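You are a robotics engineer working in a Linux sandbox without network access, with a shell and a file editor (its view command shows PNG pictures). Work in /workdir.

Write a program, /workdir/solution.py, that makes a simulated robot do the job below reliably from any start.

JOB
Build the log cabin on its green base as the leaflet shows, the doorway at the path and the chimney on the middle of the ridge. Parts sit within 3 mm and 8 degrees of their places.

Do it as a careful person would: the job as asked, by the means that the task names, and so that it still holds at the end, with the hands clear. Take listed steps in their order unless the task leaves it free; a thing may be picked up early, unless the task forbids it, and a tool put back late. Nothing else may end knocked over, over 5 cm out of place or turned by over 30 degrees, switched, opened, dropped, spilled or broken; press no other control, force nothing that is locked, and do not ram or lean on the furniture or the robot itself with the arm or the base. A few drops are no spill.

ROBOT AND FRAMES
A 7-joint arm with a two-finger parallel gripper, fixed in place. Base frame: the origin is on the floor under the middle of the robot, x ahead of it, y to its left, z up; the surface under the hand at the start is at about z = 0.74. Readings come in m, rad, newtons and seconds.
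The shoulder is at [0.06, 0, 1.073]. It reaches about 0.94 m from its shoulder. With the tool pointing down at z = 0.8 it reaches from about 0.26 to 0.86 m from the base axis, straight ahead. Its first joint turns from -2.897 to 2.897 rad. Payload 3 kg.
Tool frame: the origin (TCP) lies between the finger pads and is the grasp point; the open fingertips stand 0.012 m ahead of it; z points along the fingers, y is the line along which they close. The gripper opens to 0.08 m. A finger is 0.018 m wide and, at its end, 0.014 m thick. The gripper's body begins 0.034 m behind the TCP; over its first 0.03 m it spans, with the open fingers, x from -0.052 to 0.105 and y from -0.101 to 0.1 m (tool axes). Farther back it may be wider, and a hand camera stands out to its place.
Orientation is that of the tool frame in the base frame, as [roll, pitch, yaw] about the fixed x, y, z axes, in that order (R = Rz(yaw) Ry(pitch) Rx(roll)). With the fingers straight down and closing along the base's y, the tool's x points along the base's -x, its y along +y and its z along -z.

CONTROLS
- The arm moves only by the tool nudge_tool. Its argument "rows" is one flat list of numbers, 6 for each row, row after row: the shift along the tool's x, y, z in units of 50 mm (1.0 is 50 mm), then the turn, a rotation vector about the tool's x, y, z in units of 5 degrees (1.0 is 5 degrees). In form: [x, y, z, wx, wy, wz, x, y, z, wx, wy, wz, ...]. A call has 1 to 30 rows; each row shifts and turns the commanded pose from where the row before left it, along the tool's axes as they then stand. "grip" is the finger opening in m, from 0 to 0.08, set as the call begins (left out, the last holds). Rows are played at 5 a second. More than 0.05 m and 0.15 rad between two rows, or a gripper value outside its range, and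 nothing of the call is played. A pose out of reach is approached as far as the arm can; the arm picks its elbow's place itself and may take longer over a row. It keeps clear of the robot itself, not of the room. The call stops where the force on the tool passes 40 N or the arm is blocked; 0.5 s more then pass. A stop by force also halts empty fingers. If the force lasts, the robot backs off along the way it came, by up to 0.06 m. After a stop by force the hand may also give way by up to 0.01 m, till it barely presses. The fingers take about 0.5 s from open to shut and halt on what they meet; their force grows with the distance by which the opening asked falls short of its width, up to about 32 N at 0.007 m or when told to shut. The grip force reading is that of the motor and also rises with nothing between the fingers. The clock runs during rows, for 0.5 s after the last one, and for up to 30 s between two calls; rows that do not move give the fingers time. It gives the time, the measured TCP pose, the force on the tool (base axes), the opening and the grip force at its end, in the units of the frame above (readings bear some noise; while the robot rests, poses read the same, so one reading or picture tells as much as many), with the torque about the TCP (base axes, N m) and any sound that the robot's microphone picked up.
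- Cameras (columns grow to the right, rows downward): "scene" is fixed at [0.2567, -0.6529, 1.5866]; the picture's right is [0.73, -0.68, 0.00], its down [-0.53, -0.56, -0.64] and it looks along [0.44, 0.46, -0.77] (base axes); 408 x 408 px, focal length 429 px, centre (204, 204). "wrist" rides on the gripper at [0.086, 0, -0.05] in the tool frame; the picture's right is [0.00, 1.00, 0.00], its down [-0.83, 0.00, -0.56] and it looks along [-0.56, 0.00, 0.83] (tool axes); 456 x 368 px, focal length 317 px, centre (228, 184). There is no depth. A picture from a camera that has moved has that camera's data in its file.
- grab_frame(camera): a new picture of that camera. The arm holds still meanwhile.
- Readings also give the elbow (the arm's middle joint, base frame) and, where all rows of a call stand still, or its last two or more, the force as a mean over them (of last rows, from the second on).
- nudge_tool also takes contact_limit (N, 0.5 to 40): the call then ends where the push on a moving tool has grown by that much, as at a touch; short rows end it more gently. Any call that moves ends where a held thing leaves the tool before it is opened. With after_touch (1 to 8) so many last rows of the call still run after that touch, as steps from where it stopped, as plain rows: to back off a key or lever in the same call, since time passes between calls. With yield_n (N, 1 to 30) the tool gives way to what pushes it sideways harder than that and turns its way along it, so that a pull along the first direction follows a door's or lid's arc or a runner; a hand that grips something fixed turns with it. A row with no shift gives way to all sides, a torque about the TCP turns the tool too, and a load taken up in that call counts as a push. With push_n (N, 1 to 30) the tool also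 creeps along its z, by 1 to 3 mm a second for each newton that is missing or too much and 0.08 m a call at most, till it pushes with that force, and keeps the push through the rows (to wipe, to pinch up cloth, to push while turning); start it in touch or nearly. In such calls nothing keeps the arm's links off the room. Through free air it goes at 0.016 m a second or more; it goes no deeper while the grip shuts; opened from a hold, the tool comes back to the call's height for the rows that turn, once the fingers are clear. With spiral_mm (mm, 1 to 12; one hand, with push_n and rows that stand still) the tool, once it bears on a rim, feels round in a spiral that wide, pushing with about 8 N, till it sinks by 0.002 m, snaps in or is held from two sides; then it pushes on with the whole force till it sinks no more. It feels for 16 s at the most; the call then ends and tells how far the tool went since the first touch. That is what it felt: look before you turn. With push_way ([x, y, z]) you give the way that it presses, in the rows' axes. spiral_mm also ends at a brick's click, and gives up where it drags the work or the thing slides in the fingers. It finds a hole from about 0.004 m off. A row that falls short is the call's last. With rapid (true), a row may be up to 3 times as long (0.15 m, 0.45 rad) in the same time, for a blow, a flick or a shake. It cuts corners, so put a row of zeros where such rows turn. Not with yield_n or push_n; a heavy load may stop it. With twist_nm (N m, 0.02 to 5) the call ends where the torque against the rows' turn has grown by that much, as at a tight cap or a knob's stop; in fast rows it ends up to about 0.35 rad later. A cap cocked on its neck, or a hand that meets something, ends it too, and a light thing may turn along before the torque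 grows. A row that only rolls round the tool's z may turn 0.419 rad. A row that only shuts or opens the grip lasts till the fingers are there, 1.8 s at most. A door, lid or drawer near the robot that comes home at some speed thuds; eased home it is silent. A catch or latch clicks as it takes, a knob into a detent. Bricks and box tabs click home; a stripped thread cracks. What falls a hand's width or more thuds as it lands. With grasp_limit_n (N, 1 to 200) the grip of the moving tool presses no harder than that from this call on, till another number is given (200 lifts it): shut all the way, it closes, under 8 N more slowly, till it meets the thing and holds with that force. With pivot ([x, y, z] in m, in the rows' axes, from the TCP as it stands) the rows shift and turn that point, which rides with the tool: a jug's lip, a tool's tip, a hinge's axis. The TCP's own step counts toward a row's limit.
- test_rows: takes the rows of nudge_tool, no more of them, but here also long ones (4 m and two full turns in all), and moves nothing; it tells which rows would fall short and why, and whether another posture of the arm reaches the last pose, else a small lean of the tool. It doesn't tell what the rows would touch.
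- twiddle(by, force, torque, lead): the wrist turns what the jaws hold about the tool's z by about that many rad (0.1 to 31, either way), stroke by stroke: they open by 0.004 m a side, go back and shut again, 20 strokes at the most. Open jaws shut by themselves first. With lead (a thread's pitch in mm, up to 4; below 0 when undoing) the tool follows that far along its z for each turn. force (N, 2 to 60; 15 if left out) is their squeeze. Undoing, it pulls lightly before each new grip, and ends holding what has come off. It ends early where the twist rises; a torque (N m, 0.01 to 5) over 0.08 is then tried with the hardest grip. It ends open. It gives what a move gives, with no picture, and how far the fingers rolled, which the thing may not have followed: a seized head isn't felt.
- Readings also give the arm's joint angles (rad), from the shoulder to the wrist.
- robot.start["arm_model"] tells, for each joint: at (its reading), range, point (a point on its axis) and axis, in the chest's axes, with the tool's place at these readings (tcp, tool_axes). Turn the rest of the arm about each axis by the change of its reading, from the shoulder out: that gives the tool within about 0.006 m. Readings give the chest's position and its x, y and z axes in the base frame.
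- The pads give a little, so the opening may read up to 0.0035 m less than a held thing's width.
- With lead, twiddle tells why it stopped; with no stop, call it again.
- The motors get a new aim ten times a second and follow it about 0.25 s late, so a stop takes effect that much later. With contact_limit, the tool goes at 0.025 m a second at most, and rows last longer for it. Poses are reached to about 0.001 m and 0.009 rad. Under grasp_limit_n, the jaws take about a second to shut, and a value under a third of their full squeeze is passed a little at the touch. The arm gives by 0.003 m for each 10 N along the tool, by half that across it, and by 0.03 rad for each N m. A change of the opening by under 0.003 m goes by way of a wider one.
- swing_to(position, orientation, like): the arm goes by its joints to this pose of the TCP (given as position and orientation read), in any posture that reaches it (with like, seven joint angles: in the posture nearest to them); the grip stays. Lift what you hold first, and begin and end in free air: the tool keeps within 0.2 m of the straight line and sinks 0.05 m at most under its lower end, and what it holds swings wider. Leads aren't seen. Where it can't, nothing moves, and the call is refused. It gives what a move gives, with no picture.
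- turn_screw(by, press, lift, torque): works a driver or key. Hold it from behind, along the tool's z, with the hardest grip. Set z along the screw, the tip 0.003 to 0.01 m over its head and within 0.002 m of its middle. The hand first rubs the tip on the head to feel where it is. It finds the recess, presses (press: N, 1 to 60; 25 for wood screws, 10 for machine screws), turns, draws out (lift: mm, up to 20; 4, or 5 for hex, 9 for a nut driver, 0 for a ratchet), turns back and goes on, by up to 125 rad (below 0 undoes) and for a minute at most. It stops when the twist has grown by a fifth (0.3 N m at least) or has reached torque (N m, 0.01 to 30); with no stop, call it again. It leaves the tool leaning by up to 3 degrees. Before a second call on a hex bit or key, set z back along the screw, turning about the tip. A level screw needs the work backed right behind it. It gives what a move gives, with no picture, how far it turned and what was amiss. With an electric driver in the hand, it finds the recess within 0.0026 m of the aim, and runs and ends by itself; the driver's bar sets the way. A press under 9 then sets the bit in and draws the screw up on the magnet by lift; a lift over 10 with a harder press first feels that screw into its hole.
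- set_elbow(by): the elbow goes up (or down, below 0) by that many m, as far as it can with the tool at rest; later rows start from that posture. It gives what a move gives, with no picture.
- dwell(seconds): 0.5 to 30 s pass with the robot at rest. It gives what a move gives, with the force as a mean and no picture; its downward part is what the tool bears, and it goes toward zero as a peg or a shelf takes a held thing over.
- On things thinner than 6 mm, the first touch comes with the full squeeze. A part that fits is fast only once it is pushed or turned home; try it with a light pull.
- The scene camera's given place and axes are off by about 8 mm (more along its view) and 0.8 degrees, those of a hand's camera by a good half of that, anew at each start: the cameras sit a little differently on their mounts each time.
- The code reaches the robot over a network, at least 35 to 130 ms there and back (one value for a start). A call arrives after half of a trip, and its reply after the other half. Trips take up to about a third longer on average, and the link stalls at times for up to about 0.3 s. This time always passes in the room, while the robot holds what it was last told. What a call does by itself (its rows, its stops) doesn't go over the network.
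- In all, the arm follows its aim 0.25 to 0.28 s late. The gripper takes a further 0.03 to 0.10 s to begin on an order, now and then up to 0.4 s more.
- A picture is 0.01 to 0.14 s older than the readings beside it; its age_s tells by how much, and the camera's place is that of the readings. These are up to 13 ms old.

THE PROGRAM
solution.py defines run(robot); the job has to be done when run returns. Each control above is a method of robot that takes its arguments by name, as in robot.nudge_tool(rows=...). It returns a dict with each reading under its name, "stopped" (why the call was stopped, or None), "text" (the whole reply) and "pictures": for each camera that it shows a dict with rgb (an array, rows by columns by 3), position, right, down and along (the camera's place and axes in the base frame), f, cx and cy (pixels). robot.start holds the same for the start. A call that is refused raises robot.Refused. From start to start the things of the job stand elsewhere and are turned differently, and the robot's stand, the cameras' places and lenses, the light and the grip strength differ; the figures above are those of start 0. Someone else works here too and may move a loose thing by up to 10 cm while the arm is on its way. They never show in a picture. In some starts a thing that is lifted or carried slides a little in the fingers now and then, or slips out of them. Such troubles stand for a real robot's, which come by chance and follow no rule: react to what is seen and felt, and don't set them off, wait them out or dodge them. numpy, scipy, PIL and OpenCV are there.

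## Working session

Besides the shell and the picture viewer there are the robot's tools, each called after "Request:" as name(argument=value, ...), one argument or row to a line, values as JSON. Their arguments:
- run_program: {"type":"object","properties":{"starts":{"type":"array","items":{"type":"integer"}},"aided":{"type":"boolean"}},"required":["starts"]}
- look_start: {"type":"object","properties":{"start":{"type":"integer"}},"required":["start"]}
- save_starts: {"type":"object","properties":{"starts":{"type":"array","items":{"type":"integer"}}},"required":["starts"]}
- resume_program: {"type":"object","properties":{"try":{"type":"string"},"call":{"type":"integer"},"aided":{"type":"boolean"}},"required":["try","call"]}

Start 0 reads:
clock: 0.0
position: [0.3539, -0.332, 1.0746]
orientation: [3.141, 0.0, -3.142]
wrist_force: [0.5, -1.0, 0.0]
ft_torque: [0.01, 0.0, 0.0]
gripper_width: 0.0799
grip_force: 0.1
joint angles: [0.056, -0.475, -0.827, 2.386, -0.384, 1.122, -0.539]
elbow: [-0.0335, -0.0642, 1.3799]
chest position: [-0.0001, -0.0, 1.0731]
chest axes: [[1.0, 0.0, 0.0], [0.0, 1.0, 0.0], [0.0, 0.0, 1.0]]
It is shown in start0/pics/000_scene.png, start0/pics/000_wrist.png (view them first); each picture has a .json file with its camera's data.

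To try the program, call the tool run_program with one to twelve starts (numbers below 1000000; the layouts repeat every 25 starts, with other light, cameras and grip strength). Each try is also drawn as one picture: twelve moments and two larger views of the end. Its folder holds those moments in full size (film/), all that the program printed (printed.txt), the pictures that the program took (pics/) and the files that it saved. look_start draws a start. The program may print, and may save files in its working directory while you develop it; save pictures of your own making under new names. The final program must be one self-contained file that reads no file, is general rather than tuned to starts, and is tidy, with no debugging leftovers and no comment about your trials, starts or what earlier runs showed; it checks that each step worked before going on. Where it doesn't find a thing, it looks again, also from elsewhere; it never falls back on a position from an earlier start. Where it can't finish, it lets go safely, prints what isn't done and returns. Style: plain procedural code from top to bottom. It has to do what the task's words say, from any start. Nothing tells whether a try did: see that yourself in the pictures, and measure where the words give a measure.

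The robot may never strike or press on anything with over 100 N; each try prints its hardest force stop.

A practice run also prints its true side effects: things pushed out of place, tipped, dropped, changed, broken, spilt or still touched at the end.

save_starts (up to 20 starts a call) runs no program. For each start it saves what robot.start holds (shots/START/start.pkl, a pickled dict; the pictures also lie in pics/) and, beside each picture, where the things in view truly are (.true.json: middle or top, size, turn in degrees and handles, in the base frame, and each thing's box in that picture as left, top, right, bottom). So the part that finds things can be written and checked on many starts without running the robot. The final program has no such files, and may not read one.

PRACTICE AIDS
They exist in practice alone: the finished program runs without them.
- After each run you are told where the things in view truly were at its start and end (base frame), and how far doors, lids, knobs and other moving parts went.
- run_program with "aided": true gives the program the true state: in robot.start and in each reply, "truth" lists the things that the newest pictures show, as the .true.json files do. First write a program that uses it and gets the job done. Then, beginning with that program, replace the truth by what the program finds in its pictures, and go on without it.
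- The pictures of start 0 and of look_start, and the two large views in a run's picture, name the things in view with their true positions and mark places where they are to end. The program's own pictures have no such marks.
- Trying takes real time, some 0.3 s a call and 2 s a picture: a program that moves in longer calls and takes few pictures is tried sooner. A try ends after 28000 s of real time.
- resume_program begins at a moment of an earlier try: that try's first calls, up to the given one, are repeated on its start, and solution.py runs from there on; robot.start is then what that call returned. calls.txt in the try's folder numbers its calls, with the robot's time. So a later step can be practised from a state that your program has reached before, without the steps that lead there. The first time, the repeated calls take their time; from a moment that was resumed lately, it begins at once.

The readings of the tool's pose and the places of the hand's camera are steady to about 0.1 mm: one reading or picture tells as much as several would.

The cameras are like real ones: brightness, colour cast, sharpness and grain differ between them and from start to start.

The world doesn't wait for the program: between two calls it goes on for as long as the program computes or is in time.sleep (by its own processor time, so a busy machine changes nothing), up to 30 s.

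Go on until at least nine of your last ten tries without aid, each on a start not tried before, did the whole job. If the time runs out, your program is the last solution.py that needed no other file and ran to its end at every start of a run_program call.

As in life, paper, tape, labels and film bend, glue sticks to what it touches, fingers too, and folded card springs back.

```bash
cd /workdir; ls -laR . | head -50; cat start0/pics/*.json; nproc; free -g
```

```text
.:
total 16
drwxr-xr-x  4 agent agent 4096 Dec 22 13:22 .
drwxr-xr-x 22 root  root  4096 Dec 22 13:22 ..
drwxr-xr-x  2 agent agent 4096 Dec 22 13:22 pics
drwxr-xr-x  3 agent agent 4096 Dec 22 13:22 start0

./pics:
total 8
drwxr-xr-x 2 agent agent 4096 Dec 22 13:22 .
drwxr-xr-x 4 agent agent 4096 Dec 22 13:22 ..

./start0:
total 12
drwxr-xr-x 3 agent agent 4096 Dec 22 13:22 .
drwxr-xr-x 4 agent agent 4096 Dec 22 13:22 ..
drwxr-xr-x 2 agent agent 4096 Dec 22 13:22 pics

./start0/pics:
total 488
drwxr-xr-x 2 agent agent   4096 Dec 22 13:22 .
drwxr-xr-x 3 agent agent   4096 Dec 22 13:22 ..
-rw-r--r-- 1 agent agent    199 Jan  1  1970 000_scene.json
-rw-r--r-- 1 agent agent 275756 Jan  1  1970 000_scene.png
-rw-r--r-- 1 agent agent    198 Jan  1  1970 000_wrist.json
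-rw-r--r-- 1 agent agent 201512 Jan  1  1970 000_wrist.png
{"position": [0.2567, -0.6529, 1.5866], "right": [0.7288, -0.6847, 0.0], "down": [-0.5275, -0.5614, -0.6377], "along": [0.4366, 0.4647, -0.7703], "f": 428.6, "cx": 204.0, "cy": 204.0, "age_s": 0.023}{"position": [0.2675, -0.3318, 1.1256], "right": [-0.0013, 1.0, -0.0011], "down": [0.8268, 0.0016, 0.5626], "along": [0.5626, -0.0002, -0.8268], "f": 317.0, "cx": 228.0, "cy": 184.0, "age_s": 0.047}2
               total        used        free      shared  buff/cache   available
Mem:               3           0           3           0           0           3
Swap:              0           0           0
```

View /workdir/start0/pics/000_scene.png

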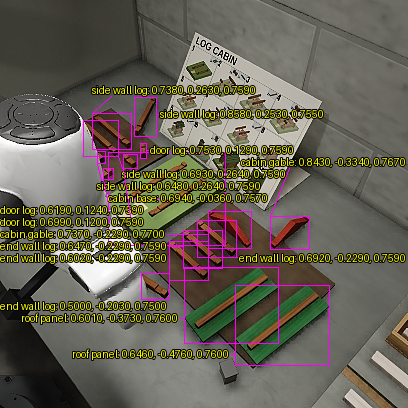

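View /workdir/start0/pics/000_wrist.png

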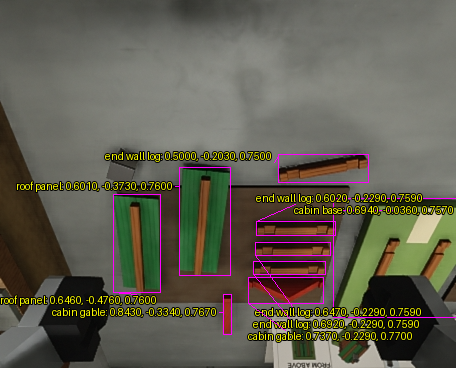

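Request:
save_starts(
  starts=[0,1,2,3,4,5,6,7,8,9,10,11],
)

```text
shots/0: start.pkl, pics/000_scene.true.json, pics/000_wrist.true.json
shots/1: start.pkl, pics/000_scene.true.json, pics/000_wrist.true.json
shots/2: start.pkl, pics/000_scene.true.json, pics/000_wrist.true.json
shots/3: start.pkl, pics/000_scene.true.json, pics/000_wrist.true.json
shots/4: start.pkl, pics/000_scene.true.json, pics/000_wrist.true.json
shots/5: start.pkl, pics/000_scene.true.json, pics/000_wrist.true.json
shots/6: start.pkl, pics/000_scene.true.json, pics/000_wrist.true.json
shots/7: start.pkl, pics/000_scene.true.json, pics/000_wrist.true.json
shots/8: start.pkl, pics/000_scene.true.json, pics/000_wrist.true.json
shots/9: start.pkl, pics/000_scene.true.json, pics/000_wrist.true.json
shots/10: start.pkl, pics/000_scene.true.json, pics/000_wrist.true.json
shots/11: start.pkl, pics/000_scene.true.json, pics/000_wrist.true.json
```

Request:
look_start(
  start=1,
)

```text
clock: 0.0
position: [0.3328, -0.353, 1.0871]
orientation: [3.141, 0.0, 3.141]
wrist_force: [0.0, 0.5, -0.5]
ft_torque: [0.0, -0.02, 0.03]
gripper_width: 0.08
grip_force: 0.1
joint angles: [0.016, -0.489, -0.838, 2.354, -0.391, 1.159, -0.597]
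elbow: [-0.0377, -0.0609, 1.3777]
chest position: [-0.0, -0.0, 1.0729]
chest axes: [[1.0, 0.0, 0.0], [0.0, 1.0, 0.0], [0.0, 0.0, 1.0]]
pictures: runs/002_start1/pics/000_scene.png, runs/002_start1/pics/000_wrist.png
```

```bash
cd /workdir; ls -R shots/0; cat shots/0/pics/000_scene.true.json; echo; cat shots/0/pics/000_wrist.true.json; python3 -c "
import pickle
d=pickle.load(open('shots/0/start.pkl','rb'))
for k,v in d.items():
    if k!='pictures': print(k,v)
for c,p in d['pictures'].items():
    print(c,{k:(v if k!='rgb' else v.shape) for k,v in p.items()})
"; python3 -c "import cv2,scipy,numpy,sys;print(cv2.__version__,scipy.__version__,numpy.__version__,sys.version)"; pip list 2>/dev/null
```

```text
shots/0:
pics
start.pkl

shots/0/pics:
000_scene.json
000_scene.png
000_scene.true.json
000_wrist.json
000_wrist.png
000_wrist.true.json
{"time_s": 0.0, "things": [{"name": "cabin base", "centre": [0.694, -0.036, 0.757], "size": [0.17, 0.27, 0.034], "yaw": -92.0, "tilt": 0, "foot_top_z": [0.74, 0.774], "box": [108, 152, 225, 245]}, {"name": "side wall log", "centre": [0.648, 0.264, 0.759], "size": [0.18, 0.014, 0.019], "yaw": -91.0, "tilt": 0, "foot_top_z": [0.749, 0.768], "box": [97, 151, 105, 163]}, {"name": "side wall log", "centre": [0.693, 0.264, 0.759], "size": [0.18, 0.014, 0.019], "yaw": -91.0, "tilt": 0, "foot_top_z": [0.749, 0.768], "box": [83, 120, 118, 156]}, {"name": "side wall log", "centre": [0.738, 0.263, 0.759], "size": [0.18, 0.014, 0.019], "yaw": -91.0, "tilt": 0, "foot_top_z": [0.749, 0.768], "box": [92, 113, 131, 149]}, {"name": "side wall log", "centre": [0.858, 0.253, 0.755], "size": [0.18, 0.014, 0.019], "yaw": 35.0, "tilt": 4, "foot_top_z": [0.74, 0.77], "box": [134, 97, 156, 136]}, {"name": "end wall log", "centre": [0.5, -0.203, 0.75], "size":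 [0.118, 0.014, 0.019], "yaw": 102.0, "tilt": 0, "foot_top_z": [0.74, 0.759], "box": [141, 273, 169, 299]}, {"name": "door log", "centre": [0.619, 0.124, 0.759], "size": [0.042, 0.014, 0.019], "yaw": 0.0, "tilt": 0, "foot_top_z": [0.749, 0.768], "box": [103, 168, 113, 179]}, {"name": "end wall log", "centre": [0.602, -0.229, 0.759], "size": [0.118, 0.014, 0.019], "yaw": -90.0, "tilt": 0, "foot_top_z": [0.749, 0.768], "box": [169, 241, 208, 280]}, {"name": "door log", "centre": [0.699, 0.12, 0.759], "size": [0.042, 0.014, 0.019], "yaw": -91.0, "tilt": 0, "foot_top_z": [0.749, 0.768], "box": [123, 154, 137, 168]}, {"name": "end wall log", "centre": [0.647, -0.229, 0.759], "size": [0.118, 0.014, 0.019], "yaw": -90.0, "tilt": 0, "foot_top_z": [0.749, 0.768], "box": [183, 230, 222, 268]}, {"name": "door log", "centre": [0.753, 0.129, 0.759], "size": [0.042, 0.014, 0.019], "yaw": 56.0, "tilt": 0, "foot_top_z": [0.749, 0.768], "box": [140, 143, 146, 158]}, {"name": "end wall log", "centre": [0.692, -0.229, 0.759], "size": [0.118, 0.014, 0.019], "yaw": -90.0, "tilt": 0, "foot_top_z": [0.749, 0.768], "box": [197, 220, 236, 257]}, {"name": "cabin gable", "centre": [0.737, -0.229, 0.77], "size": [0.132, 0.014, 0.043], "yaw": -90.0, "tilt": 0, "foot_top_z": [0.749, 0.792], "box": [208, 211, 251, 248]}, {"name": "roof panel", "centre": [0.601, -0.373, 0.76], "size": [0.204, 0.065, 0.023], "yaw": 174.0, "tilt": 0, "foot_top_z": [0.749, 0.772], "box": [184, 267, 278, 343]}, {"name": "cabin gable", "centre": [0.843, -0.334, 0.767], "size": [0.132, 0.014, 0.043], "yaw": 0.0, "tilt": 5, "foot_top_z": [0.74, 0.793], "box": [270, 216, 309, 249]}, {"name": "roof panel", "centre": [0.646, -0.476, 0.76], "size": [0.204, 0.065, 0.023], "yaw": -6.0, "tilt": 0, "foot_top_z": [0.749, 0.772], "box":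 [235, 285, 329, 365]}]}
{"time_s": 0.0, "things": [{"name": "cabin base", "centre": [0.694, -0.036, 0.757], "size": [0.17, 0.27, 0.034], "yaw": -92.0, "tilt": 0, "foot_top_z": [0.74, 0.774], "box": [333, 198, 456, 317]}, {"name": "side wall log", "centre": [0.648, 0.264, 0.759], "size": [0.18, 0.014, 0.019], "yaw": -91.0, "tilt": 0, "foot_top_z": [0.749, 0.768]}, {"name": "side wall log", "centre": [0.693, 0.264, 0.759], "size": [0.18, 0.014, 0.019], "yaw": -91.0, "tilt": 0, "foot_top_z": [0.749, 0.768]}, {"name": "side wall log", "centre": [0.738, 0.263, 0.759], "size": [0.18, 0.014, 0.019], "yaw": -91.0, "tilt": 0, "foot_top_z": [0.749, 0.768]}, {"name": "side wall log", "centre": [0.858, 0.253, 0.755], "size": [0.18, 0.014, 0.019], "yaw": 35.0, "tilt": 4, "foot_top_z": [0.74, 0.77]}, {"name": "end wall log", "centre": [0.5, -0.203, 0.75], "size": [0.118, 0.014, 0.019], "yaw": 102.0, "tilt": 0, "foot_top_z": [0.74, 0.759], "box": [278, 154, 368, 182]}, {"name": "door log", "centre": [0.619, 0.124, 0.759], "size": [0.042, 0.014, 0.019], "yaw": 0.0, "tilt": 0, "foot_top_z": [0.749, 0.768]}, {"name": "end wall log", "centre": [0.602, -0.229, 0.759], "size": [0.118, 0.014, 0.019], "yaw": -90.0, "tilt": 0, "foot_top_z": [0.749, 0.768], "box": [256, 221, 335, 235]}, {"name": "door log", "centre": [0.699, 0.12, 0.759], "size": [0.042, 0.014, 0.019], "yaw": -91.0, "tilt": 0, "foot_top_z": [0.749, 0.768]}, {"name": "end wall log", "centre": [0.647, -0.229, 0.759], "size": [0.118, 0.014, 0.019], "yaw": -90.0, "tilt": 0, "foot_top_z": [0.749, 0.768], "box": [255, 242, 330, 255]}, {"name": "door log", "centre": [0.753, 0.129, 0.759], "size": [0.042, 0.014, 0.019], "yaw": 56.0, "tilt": 0, "foot_top_z": [0.749, 0.768]}, {"name": "end wall log", "centre": [0.692, -0.229, 0.759], "size":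 [0.118, 0.014, 0.019], "yaw": -90.0, "tilt": 0, "foot_top_z": [0.749, 0.768], "box": [253, 261, 325, 274]}, {"name": "cabin gable", "centre": [0.737, -0.229, 0.77], "size": [0.132, 0.014, 0.043], "yaw": -90.0, "tilt": 0, "foot_top_z": [0.749, 0.792], "box": [248, 277, 323, 303]}, {"name": "roof panel", "centre": [0.601, -0.373, 0.76], "size": [0.204, 0.065, 0.023], "yaw": 174.0, "tilt": 0, "foot_top_z": [0.749, 0.772], "box": [179, 167, 230, 275]}, {"name": "cabin gable", "centre": [0.843, -0.334, 0.767], "size": [0.132, 0.014, 0.043], "yaw": 0.0, "tilt": 5, "foot_top_z": [0.74, 0.793], "box": [223, 294, 231, 334]}, {"name": "roof panel", "centre": [0.646, -0.476, 0.76], "size": [0.204, 0.065, 0.023], "yaw": -6.0, "tilt": 0, "foot_top_z": [0.749, 0.772], "box": [113, 194, 160, 292]}]}stopped None
text clock: 0.0
position: [0.3539, -0.332, 1.0746]
orientation: [3.141, 0.0, -3.142]
wrist_force: [0.5, -1.0, 0.0]
ft_torque: [0.01, 0.0, 0.0]
gripper_width: 0.0799
grip_force: 0.1
joint angles: [0.056, -0.475, -0.827, 2.386, -0.384, 1.122, -0.539]
elbow: [-0.0335, -0.0642, 1.3799]
chest position: [-0.0001, -0.0, 1.0731]
chest axes: [[1.0, 0.0, 0.0], [0.0, 1.0, 0.0], [0.0, 0.0, 1.0]]
clock 0.0
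position [0.3539, -0.332, 1.0746]
orientation [3.141, 0.0, -3.142]
wrist_force [0.5, -1.0, 0.0]
ft_torque [0.01, 0.0, 0.0]
gripper_width 0.0799
grip_force 0.1
joint angles [0.056, -0.475, -0.827, 2.386, -0.384, 1.122, -0.539]
elbow [-0.0335, -0.0642, 1.3799]
chest position [-0.0001, -0.0, 1.0731]
chest axes [[1.0, 0.0, 0.0], [0.0, 1.0, 0.0], [0.0, 0.0, 1.0]]
arm_model {'at': [0.05637, -0.4756, -0.82711, 2.38534, -0.38327, 1.12207, -0.53913], 'range': [[-2.86234, 2.86234], [-1.72788, 1.72788], [-2.86234, 2.86234], [0.10472, 3.03687], [-2.86234, 2.86234], [-0.57596, 3.12414], [-3.64774, 2.07694]], 'point': [[0.06, 0.0, 0.0], [0.06, 0.0, 0.0], [-0.0845, -0.0081, 0.2809], [-0.0315, -0.066, 0.3065], [0.2781, -0.287, 0.2088], [0.2781, -0.287, 0.2088], [0.3537, -0.3321, 0.1017]], 'axis': [[0.0, 0.0, 1.0], [-0.0563, 0.9984, 0.0], [-0.4571, -0.0258, 0.889], [0.6152, 0.7127, 0.337], [0.7733, -0.4622, -0.434], [0.5131, 0.8583, 0.0001], [-0.0002, 0.0002, -1.0]], 'slides': [False, False, False, False, False, False, False], 'tcp': [0.3536, -0.3321, 0.0017], 'tool_axes': [[-1.0, -0.0003, 0.0002], [-0.0003, 1.0, 0.0002], [-0.0002, 0.0002, -1.0]]}
scene {'position': array([ 0.2567, -0.6529,  1.5866]), 'right': array([ 0.7288, -0.6847,  0.    ]), 'down': array([-0.5275, -0.5614, -0.6377]), 'along': array([ 0.4366,  0.4647, -0.7703]), 'f': 428.6, 'cx': 204.0, 'cy': 204.0, 'age_s': 0.023, 'rgb': (408, 408, 3)}
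wrist {'position': array([ 0.2675, -0.3318,  1.1256]), 'right': array([-0.0013,  1.    , -0.0011]), 'down': array([0.8268, 0.0016, 0.5626]), 'along': array([ 5.626e-01, -2.000e-04, -8.268e-01]), 'f': 317.0, 'cx': 228.0, 'cy': 184.0, 'age_s': 0.047, 'rgb': (368, 456, 3)}
4.12.0 1.16.1 2.3.5 3.13.15 (main, Aug  5 2026, 12:25:43) [GCC 15.3.0]
```

View /workdir/runs/002_start1/pics/000_scene.png

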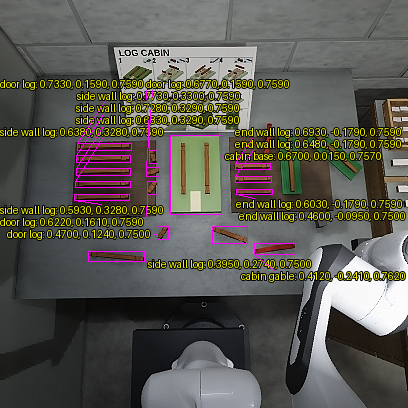

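```bash
cd /workdir; mkdir -p tmp; cat > mont.py <<'E'
import sys,cv2,numpy as np
def mont(files,out,cols=3,s=1.0):
    ims=[cv2.imread(f) if isinstance(f,str) else f for f in files]
    ims=[cv2.resize(i,None,fx=s,fy=s,interpolation=cv2.INTER_CUBIC) for i in ims]
    h=max(i.shape[0] for i in ims);w=max(i.shape[1] for i in ims)
    r=(len(ims)+cols-1)//cols
    M=np.zeros((r*h,cols*w,3),np.uint8)
    for k,i in enumerate(ims):
        M[k//cols*h:k//cols*h+i.shape[0],k%cols*w:k%cols*w+i.shape[1]]=i
    cv2.imwrite(out,M)
if __name__=='__main__':
    mont(sys.argv[4:],sys.argv[1],int(sys.argv[2]),float(sys.argv[3]))
E
python3 mont.py tmp/a.png 3 1.5 shots/{0,1,2,3,4,5}/pics/000_scene.png
python3 mont.py tmp/b.png 3 1.5 shots/{6,7,8,9,10,11}/pics/000_scene.png
python3 mont.py tmp/c.png 4 1 shots/{0,1,2,3,4,5,6,7,8,9,10,11}/pics/000_wrist.png
```

```text
(no output)
```

View /workdir/tmp/a.png

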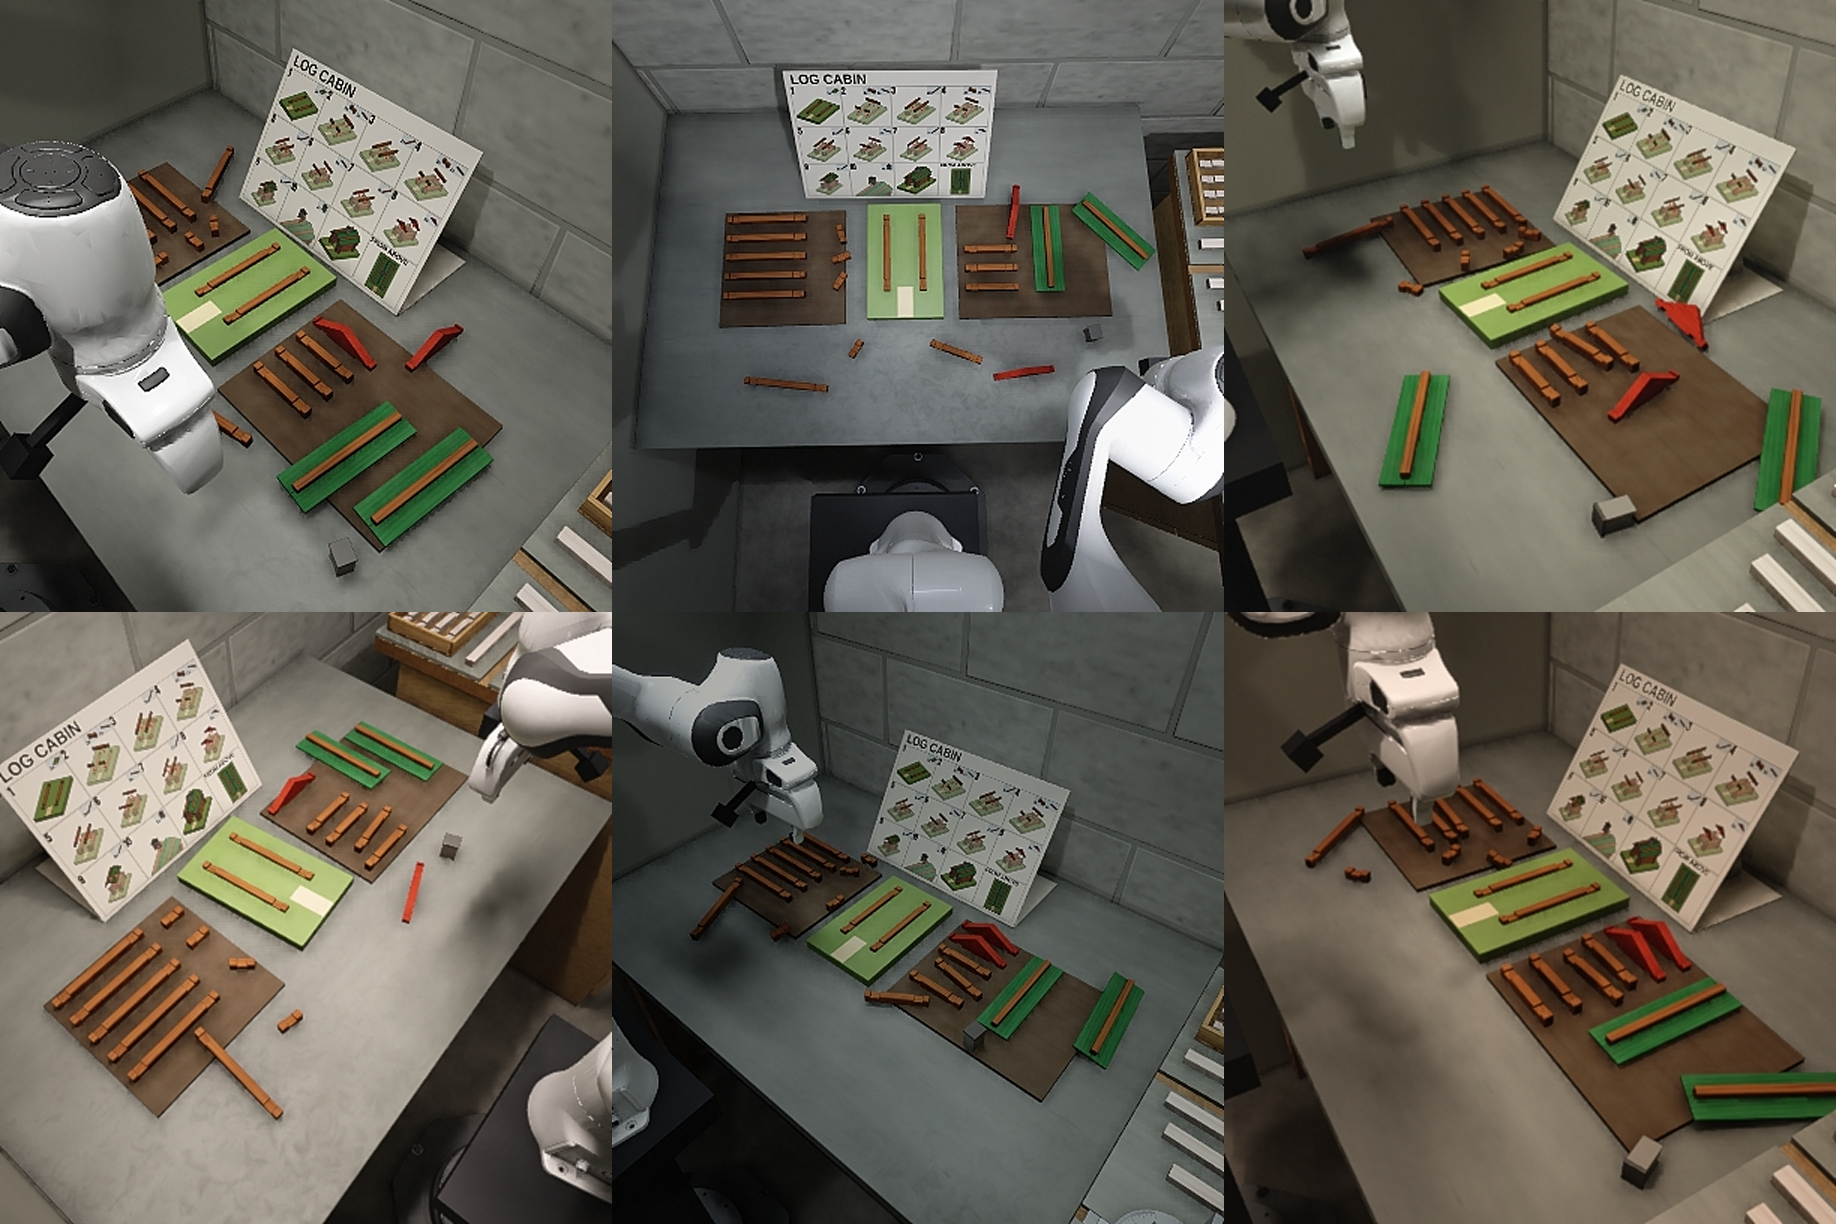

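View /workdir/tmp/b.png

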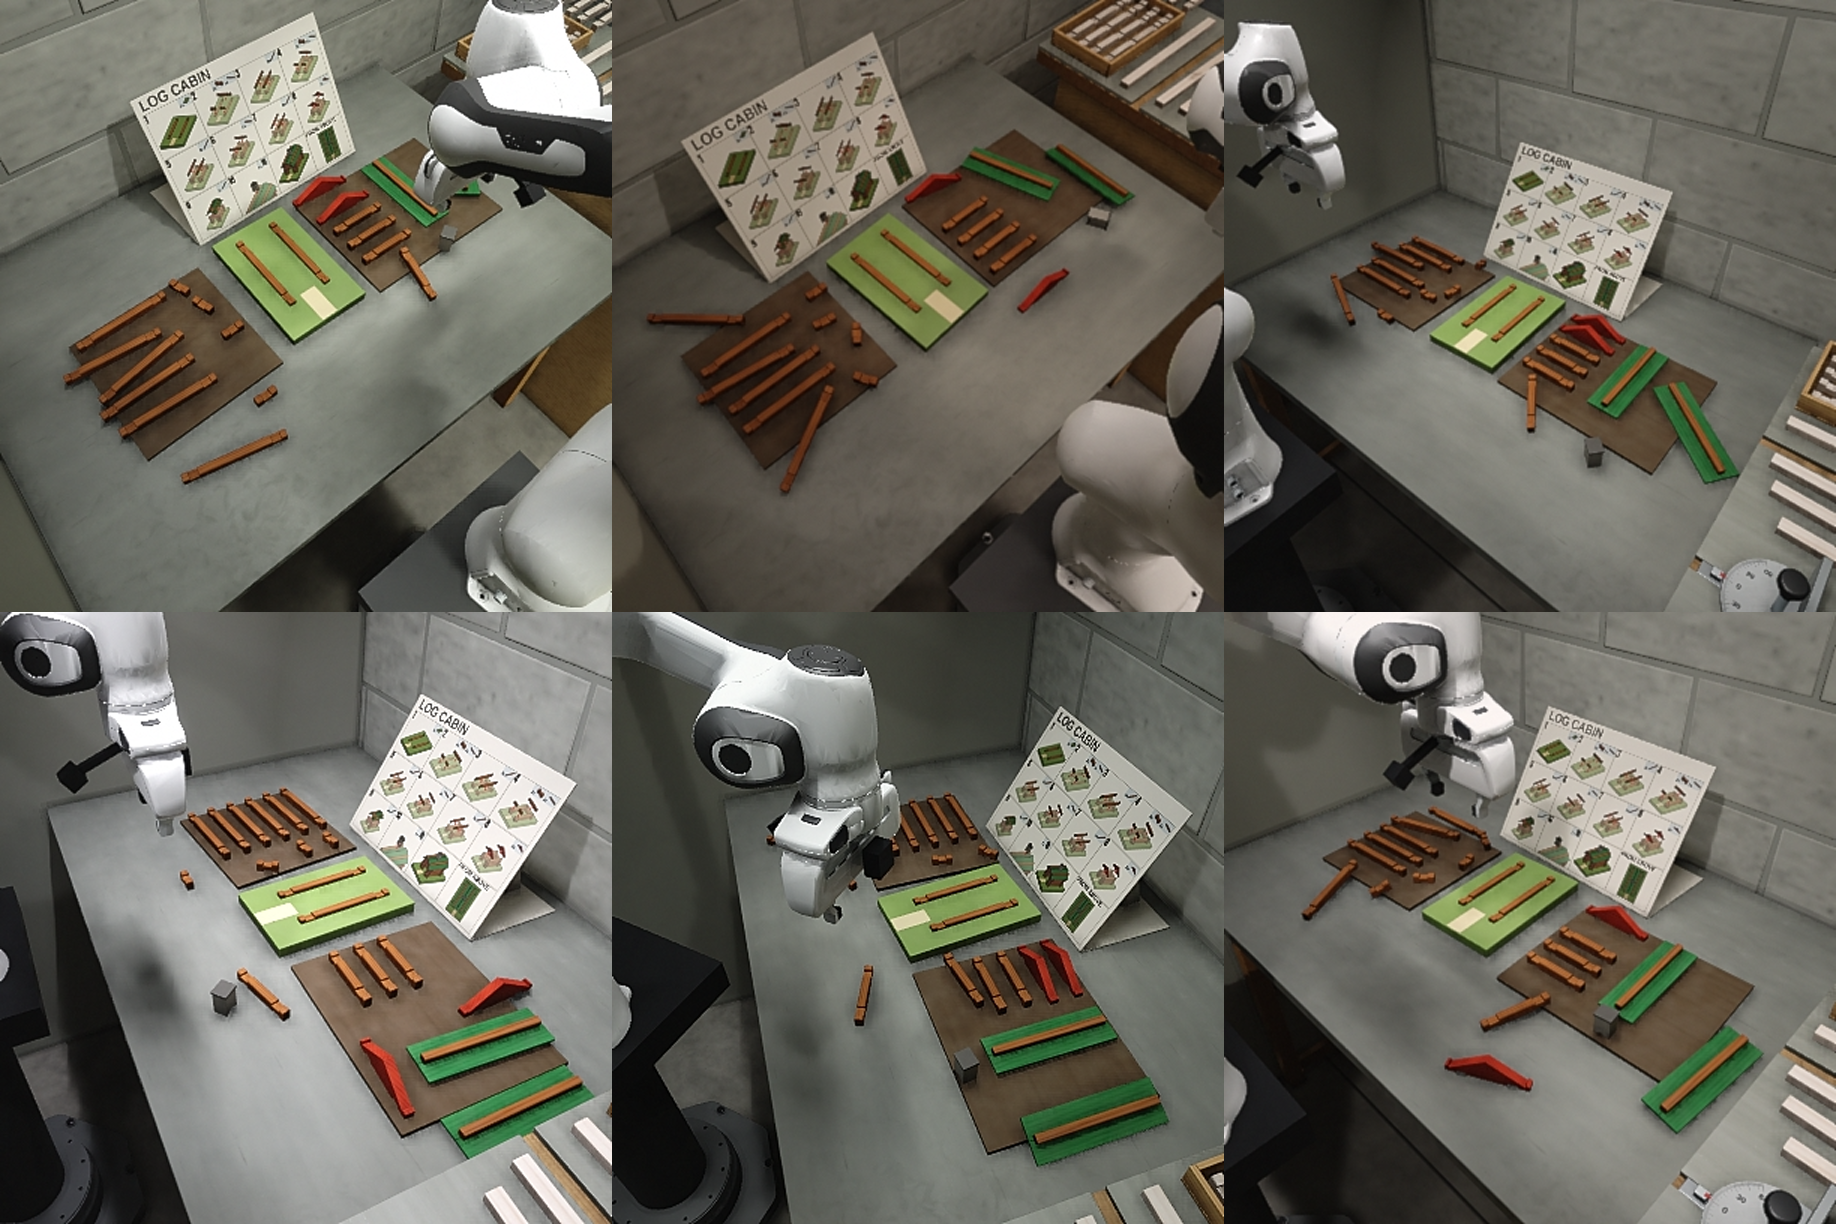

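View /workdir/tmp/c.png

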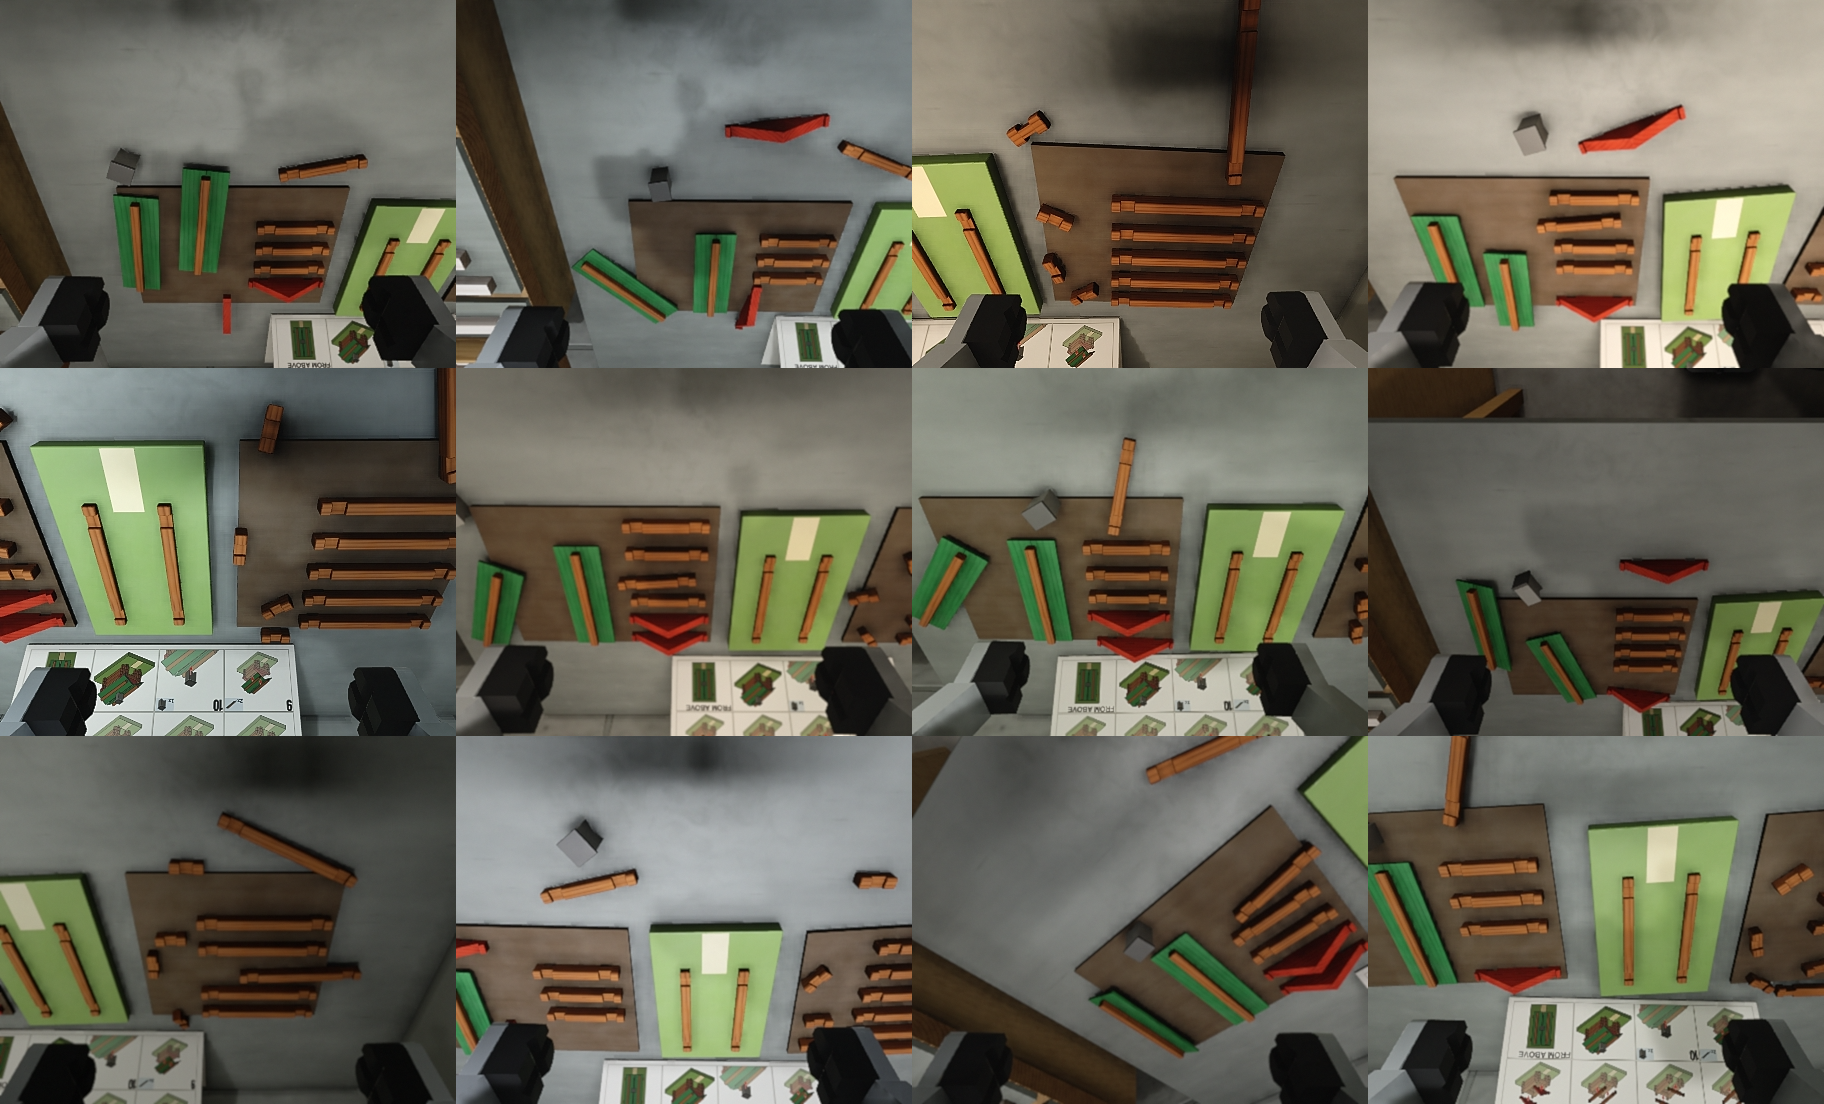

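Request:
save_starts(
  starts=[12,13,14,15,16,17,18,19,20,21,22,23,24],
)

```text
shots/12: start.pkl, pics/000_scene.true.json, pics/000_wrist.true.json
shots/13: start.pkl, pics/000_scene.true.json, pics/000_wrist.true.json
shots/14: start.pkl, pics/000_scene.true.json, pics/000_wrist.true.json
shots/15: start.pkl, pics/000_scene.true.json, pics/000_wrist.true.json
shots/16: start.pkl, pics/000_scene.true.json, pics/000_wrist.true.json
shots/17: start.pkl, pics/000_scene.true.json, pics/000_wrist.true.json
shots/18: start.pkl, pics/000_scene.true.json, pics/000_wrist.true.json
shots/19: start.pkl, pics/000_scene.true.json, pics/000_wrist.true.json
shots/20: start.pkl, pics/000_scene.true.json, pics/000_wrist.true.json
shots/21: start.pkl, pics/000_scene.true.json, pics/000_wrist.true.json
shots/22: start.pkl, pics/000_scene.true.json, pics/000_wrist.true.json
shots/23: start.pkl, pics/000_scene.true.json, pics/000_wrist.true.json
shots/24: start.pkl, pics/000_scene.true.json, pics/000_wrist.true.json
```

```bash
cd /workdir; python3 - <<'E'
import json,collections,pickle,numpy as np
R=collections.defaultdict(list)
for s in range(25):
    t=json.load(open(f'shots/{s}/pics/000_scene.true.json'))
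    d=pickle.load(open(f'shots/{s}/start.pkl','rb'))
    c=collections.Counter(x['name'] for x in t['things'])
    b=[x for x in t['things'] if x['name']=='cabin base']
    w=d['pictures']['wrist']
    print(s,list(c.values()),b and (b[0]['centre'],b[0]['yaw']),d['position'],d['orientation'],w['f'],w['rgb'].shape,d['chest position'],[k for k in t if k not in('things','time_s')])
    for x in t['things']: R[x['name']].append(x['centre']+[x['tilt']]+x['size']); 
for k,v in R.items():
    v=np.array(v);print(k,len(v),v.min(0),v.max(0))
E
python3 mont.py tmp/a.png 5 1 shots/{12,13,14,15,16,17,18,19,20,21,22,23,24}/pics/000_scene.png
```

```text
0 [1, 4, 4, 3, 2, 2] ([0.694, -0.036, 0.757], -92.0) [0.3539, -0.332, 1.0746] [3.141, 0.0, -3.142] 317.0 (368, 456, 3) [-0.0001, -0.0, 1.0731] []
1 [1, 6, 4, 4, 1] ([0.67, 0.015, 0.757], -90.0) [0.3328, -0.353, 1.0871] [3.141, 0.0, 3.141] 317.0 (368, 456, 3) [-0.0, -0.0, 1.0729] []
2 [1, 6, 4, 4, 1] ([0.627, 0.016, 0.757], -88.0) [0.4111, 0.2575, 1.003] [3.141, 0.0, 3.141] 317.0 (368, 456, 3) [-0.0002, -0.0, 1.0729] []
3 [1, 6, 4, 4, 1] ([0.688, -0.037, 0.757], -84.0) [0.3914, -0.2268, 1.05] [-3.141, 0.0, -3.142] 317.0 (368, 456, 3) [-0.0001, -0.0001, 1.0729] []
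4 [1, 6, 4, 4, 1] ([0.62, -0.085, 0.757], -90.0) [0.4846, 0.022, 1.0269] [3.142, 0.0, 3.141] 317.0 (368, 456, 3) [0.0, -0.0002, 1.0729] []
5 [1, 6, 4, 4, 1] ([0.624, -0.041, 0.757], -89.0) [0.3743, -0.2046, 1.0875] [-3.141, 0.0, -3.142] 317.0 (368, 456, 3) [0.0001, 0.0001, 1.0731] []
6 [1, 6, 4, 4, 1] ([0.678, -0.039, 0.757], -90.0) [0.4546, -0.2079, 1.0601] [-3.141, 0.0, 3.142] 317.0 (368, 456, 3) [-0.0001, -0.0, 1.0729] []
7 [1, 6, 4, 4, 1] ([0.608, -0.089, 0.757], -86.0) [0.2202, -0.3662, 1.075] [-3.142, 0.0, 3.142] 317.0 (368, 456, 3) [-0.0001, 0.0, 1.0731] []
8 [1, 6, 4, 4, 1] ([0.624, -0.094, 0.757], -87.0) [0.396, 0.1631, 1.0649] [-3.141, 0.0, 3.141] 317.0 (368, 456, 3) [0.0001, 0.0001, 1.0731] []
9 [1, 6, 4, 4, 1] ([0.665, -0.099, 0.757], -88.0) [0.379, -0.1442, 1.0375] [-3.141, 0.0, 3.142] 317.0 (368, 456, 3) [-0.0001, 0.0001, 1.0731] []
10 [1, 6, 3, 4, 1, 1] ([0.493, 0.52, 0.757], -40.0) [0.4856, 0.1982, 1.0511] [-3.141, 0.0, -3.14] 317.0 (368, 456, 3) [0.0001, 0.0, 1.0729] []
11 [1, 6, 4, 4, 1] ([0.679, 0.018, 0.757], -86.0) [0.5196, -0.0662, 1.0669] [3.141, 0.0, -3.142] 317.0 (368, 456, 3) [-0.0, -0.0001, 1.073] []
12 [1, 6, 4, 4, 1] ([0.615, 0.417, 0.757], -49.0) [0.1949, 0.3912, 0.9965] [-3.142, 0.0, -3.141] 317.0 (368, 456, 3) [-0.0, -0.0, 1.0732] []
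13 [1, 6, 4, 4, 1] ([0.479, 0.57, 0.757], -41.0) [0.1018, 0.4818, 1.0502] [-3.141, 0.0, 3.141] 317.0 (368, 456, 3) [-0.0001, 0.0, 1.0731] []
14 [1, 6, 4, 4, 1] ([0.668, -0.036, 0.757], -87.0) [0.4677, 0.1287, 0.9966] [3.141, 0.0, -3.141] 317.0 (368, 456, 3) [-0.0, -0.0002, 1.0731] []
15 [1, 6, 4, 4, 1] ([0.567, -0.022, 0.757], 90.0) [0.399, 0.0965, 1.0703] [-3.141, 0.0, -3.141] 317.0 (368, 456, 3) [0.0, -0.0, 1.0729] []
16 [1, 6, 4, 4, 1] ([0.692, 0.019, 0.757], -94.0) [0.4729, 0.0117, 1.0681] [-3.141, 0.0, -3.142] 317.0 (368, 456, 3) [0.0, -0.0002, 1.0728] []
17 [1, 6, 4, 4, 1] ([0.534, 0.484, 0.757], -45.0) [0.4391, 0.1097, 1.0101] [3.142, 0.0, 3.141] 317.0 (368, 456, 3) [0.0001, -0.0, 1.0731] []
18 [1, 6, 4, 4, 1] ([0.565, 0.445, 0.757], -47.0) [0.4655, 0.176, 1.0801] [3.141, 0.0, 3.141] 317.0 (368, 456, 3) [-0.0, -0.0, 1.073] []
19 [1, 6, 4, 4, 1] ([0.568, 0.444, 0.757], -44.0) [0.4829, -0.1028, 1.0665] [-3.141, 0.0, 3.142] 317.0 (368, 456, 3) [-0.0, 0.0, 1.0731] []
20 [1, 6, 4, 4, 1] ([0.656, -0.033, 0.757], -91.0) [0.286, -0.2797, 1.0091] [-3.142, 0.0, -3.142] 317.0 (368, 456, 3) [0.0002, 0.0, 1.0729] []
21 [1, 4, 3, 4, 2, 2] ([0.684, 0.014, 0.757], -89.0) [0.462, -0.148, 1.0332] [-3.142, 0.0, 3.141] 317.0 (368, 456, 3) [-0.0001, 0.0, 1.0729] []
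22 [1, 6, 4, 4, 1] ([0.692, -0.038, 0.757], -89.0) [0.482, -0.0554, 1.0047] [-3.142, 0.0, -3.141] 317.0 (368, 456, 3) [-0.0001, -0.0001, 1.073] []
23 [1, 6, 4, 4, 1] ([0.659, -0.134, 0.757], -90.0) [0.3553, -0.1946, 1.0377] [3.142, 0.0, 3.142] 317.0 (368, 456, 3) [-0.0, -0.0001, 1.073] []
24 [1, 6, 4, 4, 1] ([0.534, 0.485, 0.757], -45.0) [0.2222, 0.415, 1.0896] [3.141, 0.0, 3.141] 317.0 (368, 456, 3) [-0.0, 0.0001, 1.073] []
cabin base 25 [ 0.479 -0.134  0.757  0.     0.17   0.27   0.034] [0.694 0.57  0.757 0.    0.17  0.27  0.034]
side wall log 146 [0.101 0.144 0.747 0.    0.18  0.014 0.019] [8.58e-01 8.29e-01 7.59e-01 9.00e+01 1.80e-01 1.40e-02 1.90e-02]
end wall log 100 [ 0.437 -0.329  0.75   0.     0.118  0.014  0.019] [7.58e-01 4.39e-01 7.59e-01 1.80e+02 1.18e-01 1.40e-02 1.90e-02]
door log 97 [ 0.159 -0.034  0.747  0.     0.042  0.014  0.019] [8.05e-01 7.07e-01 7.59e-01 9.00e+01 4.20e-02 1.40e-02 1.90e-02]
cabin gable 27 [ 0.38  -0.475  0.759  0.     0.132  0.014  0.043] [8.43e-01 4.70e-01 7.70e-01 5.20e+01 1.32e-01 1.40e-02 4.30e-02]
roof panel 5 [ 0.601 -0.476  0.756  0.     0.204  0.065  0.023] [ 0.754  0.308  0.76  16.     0.204  0.065  0.023]
```

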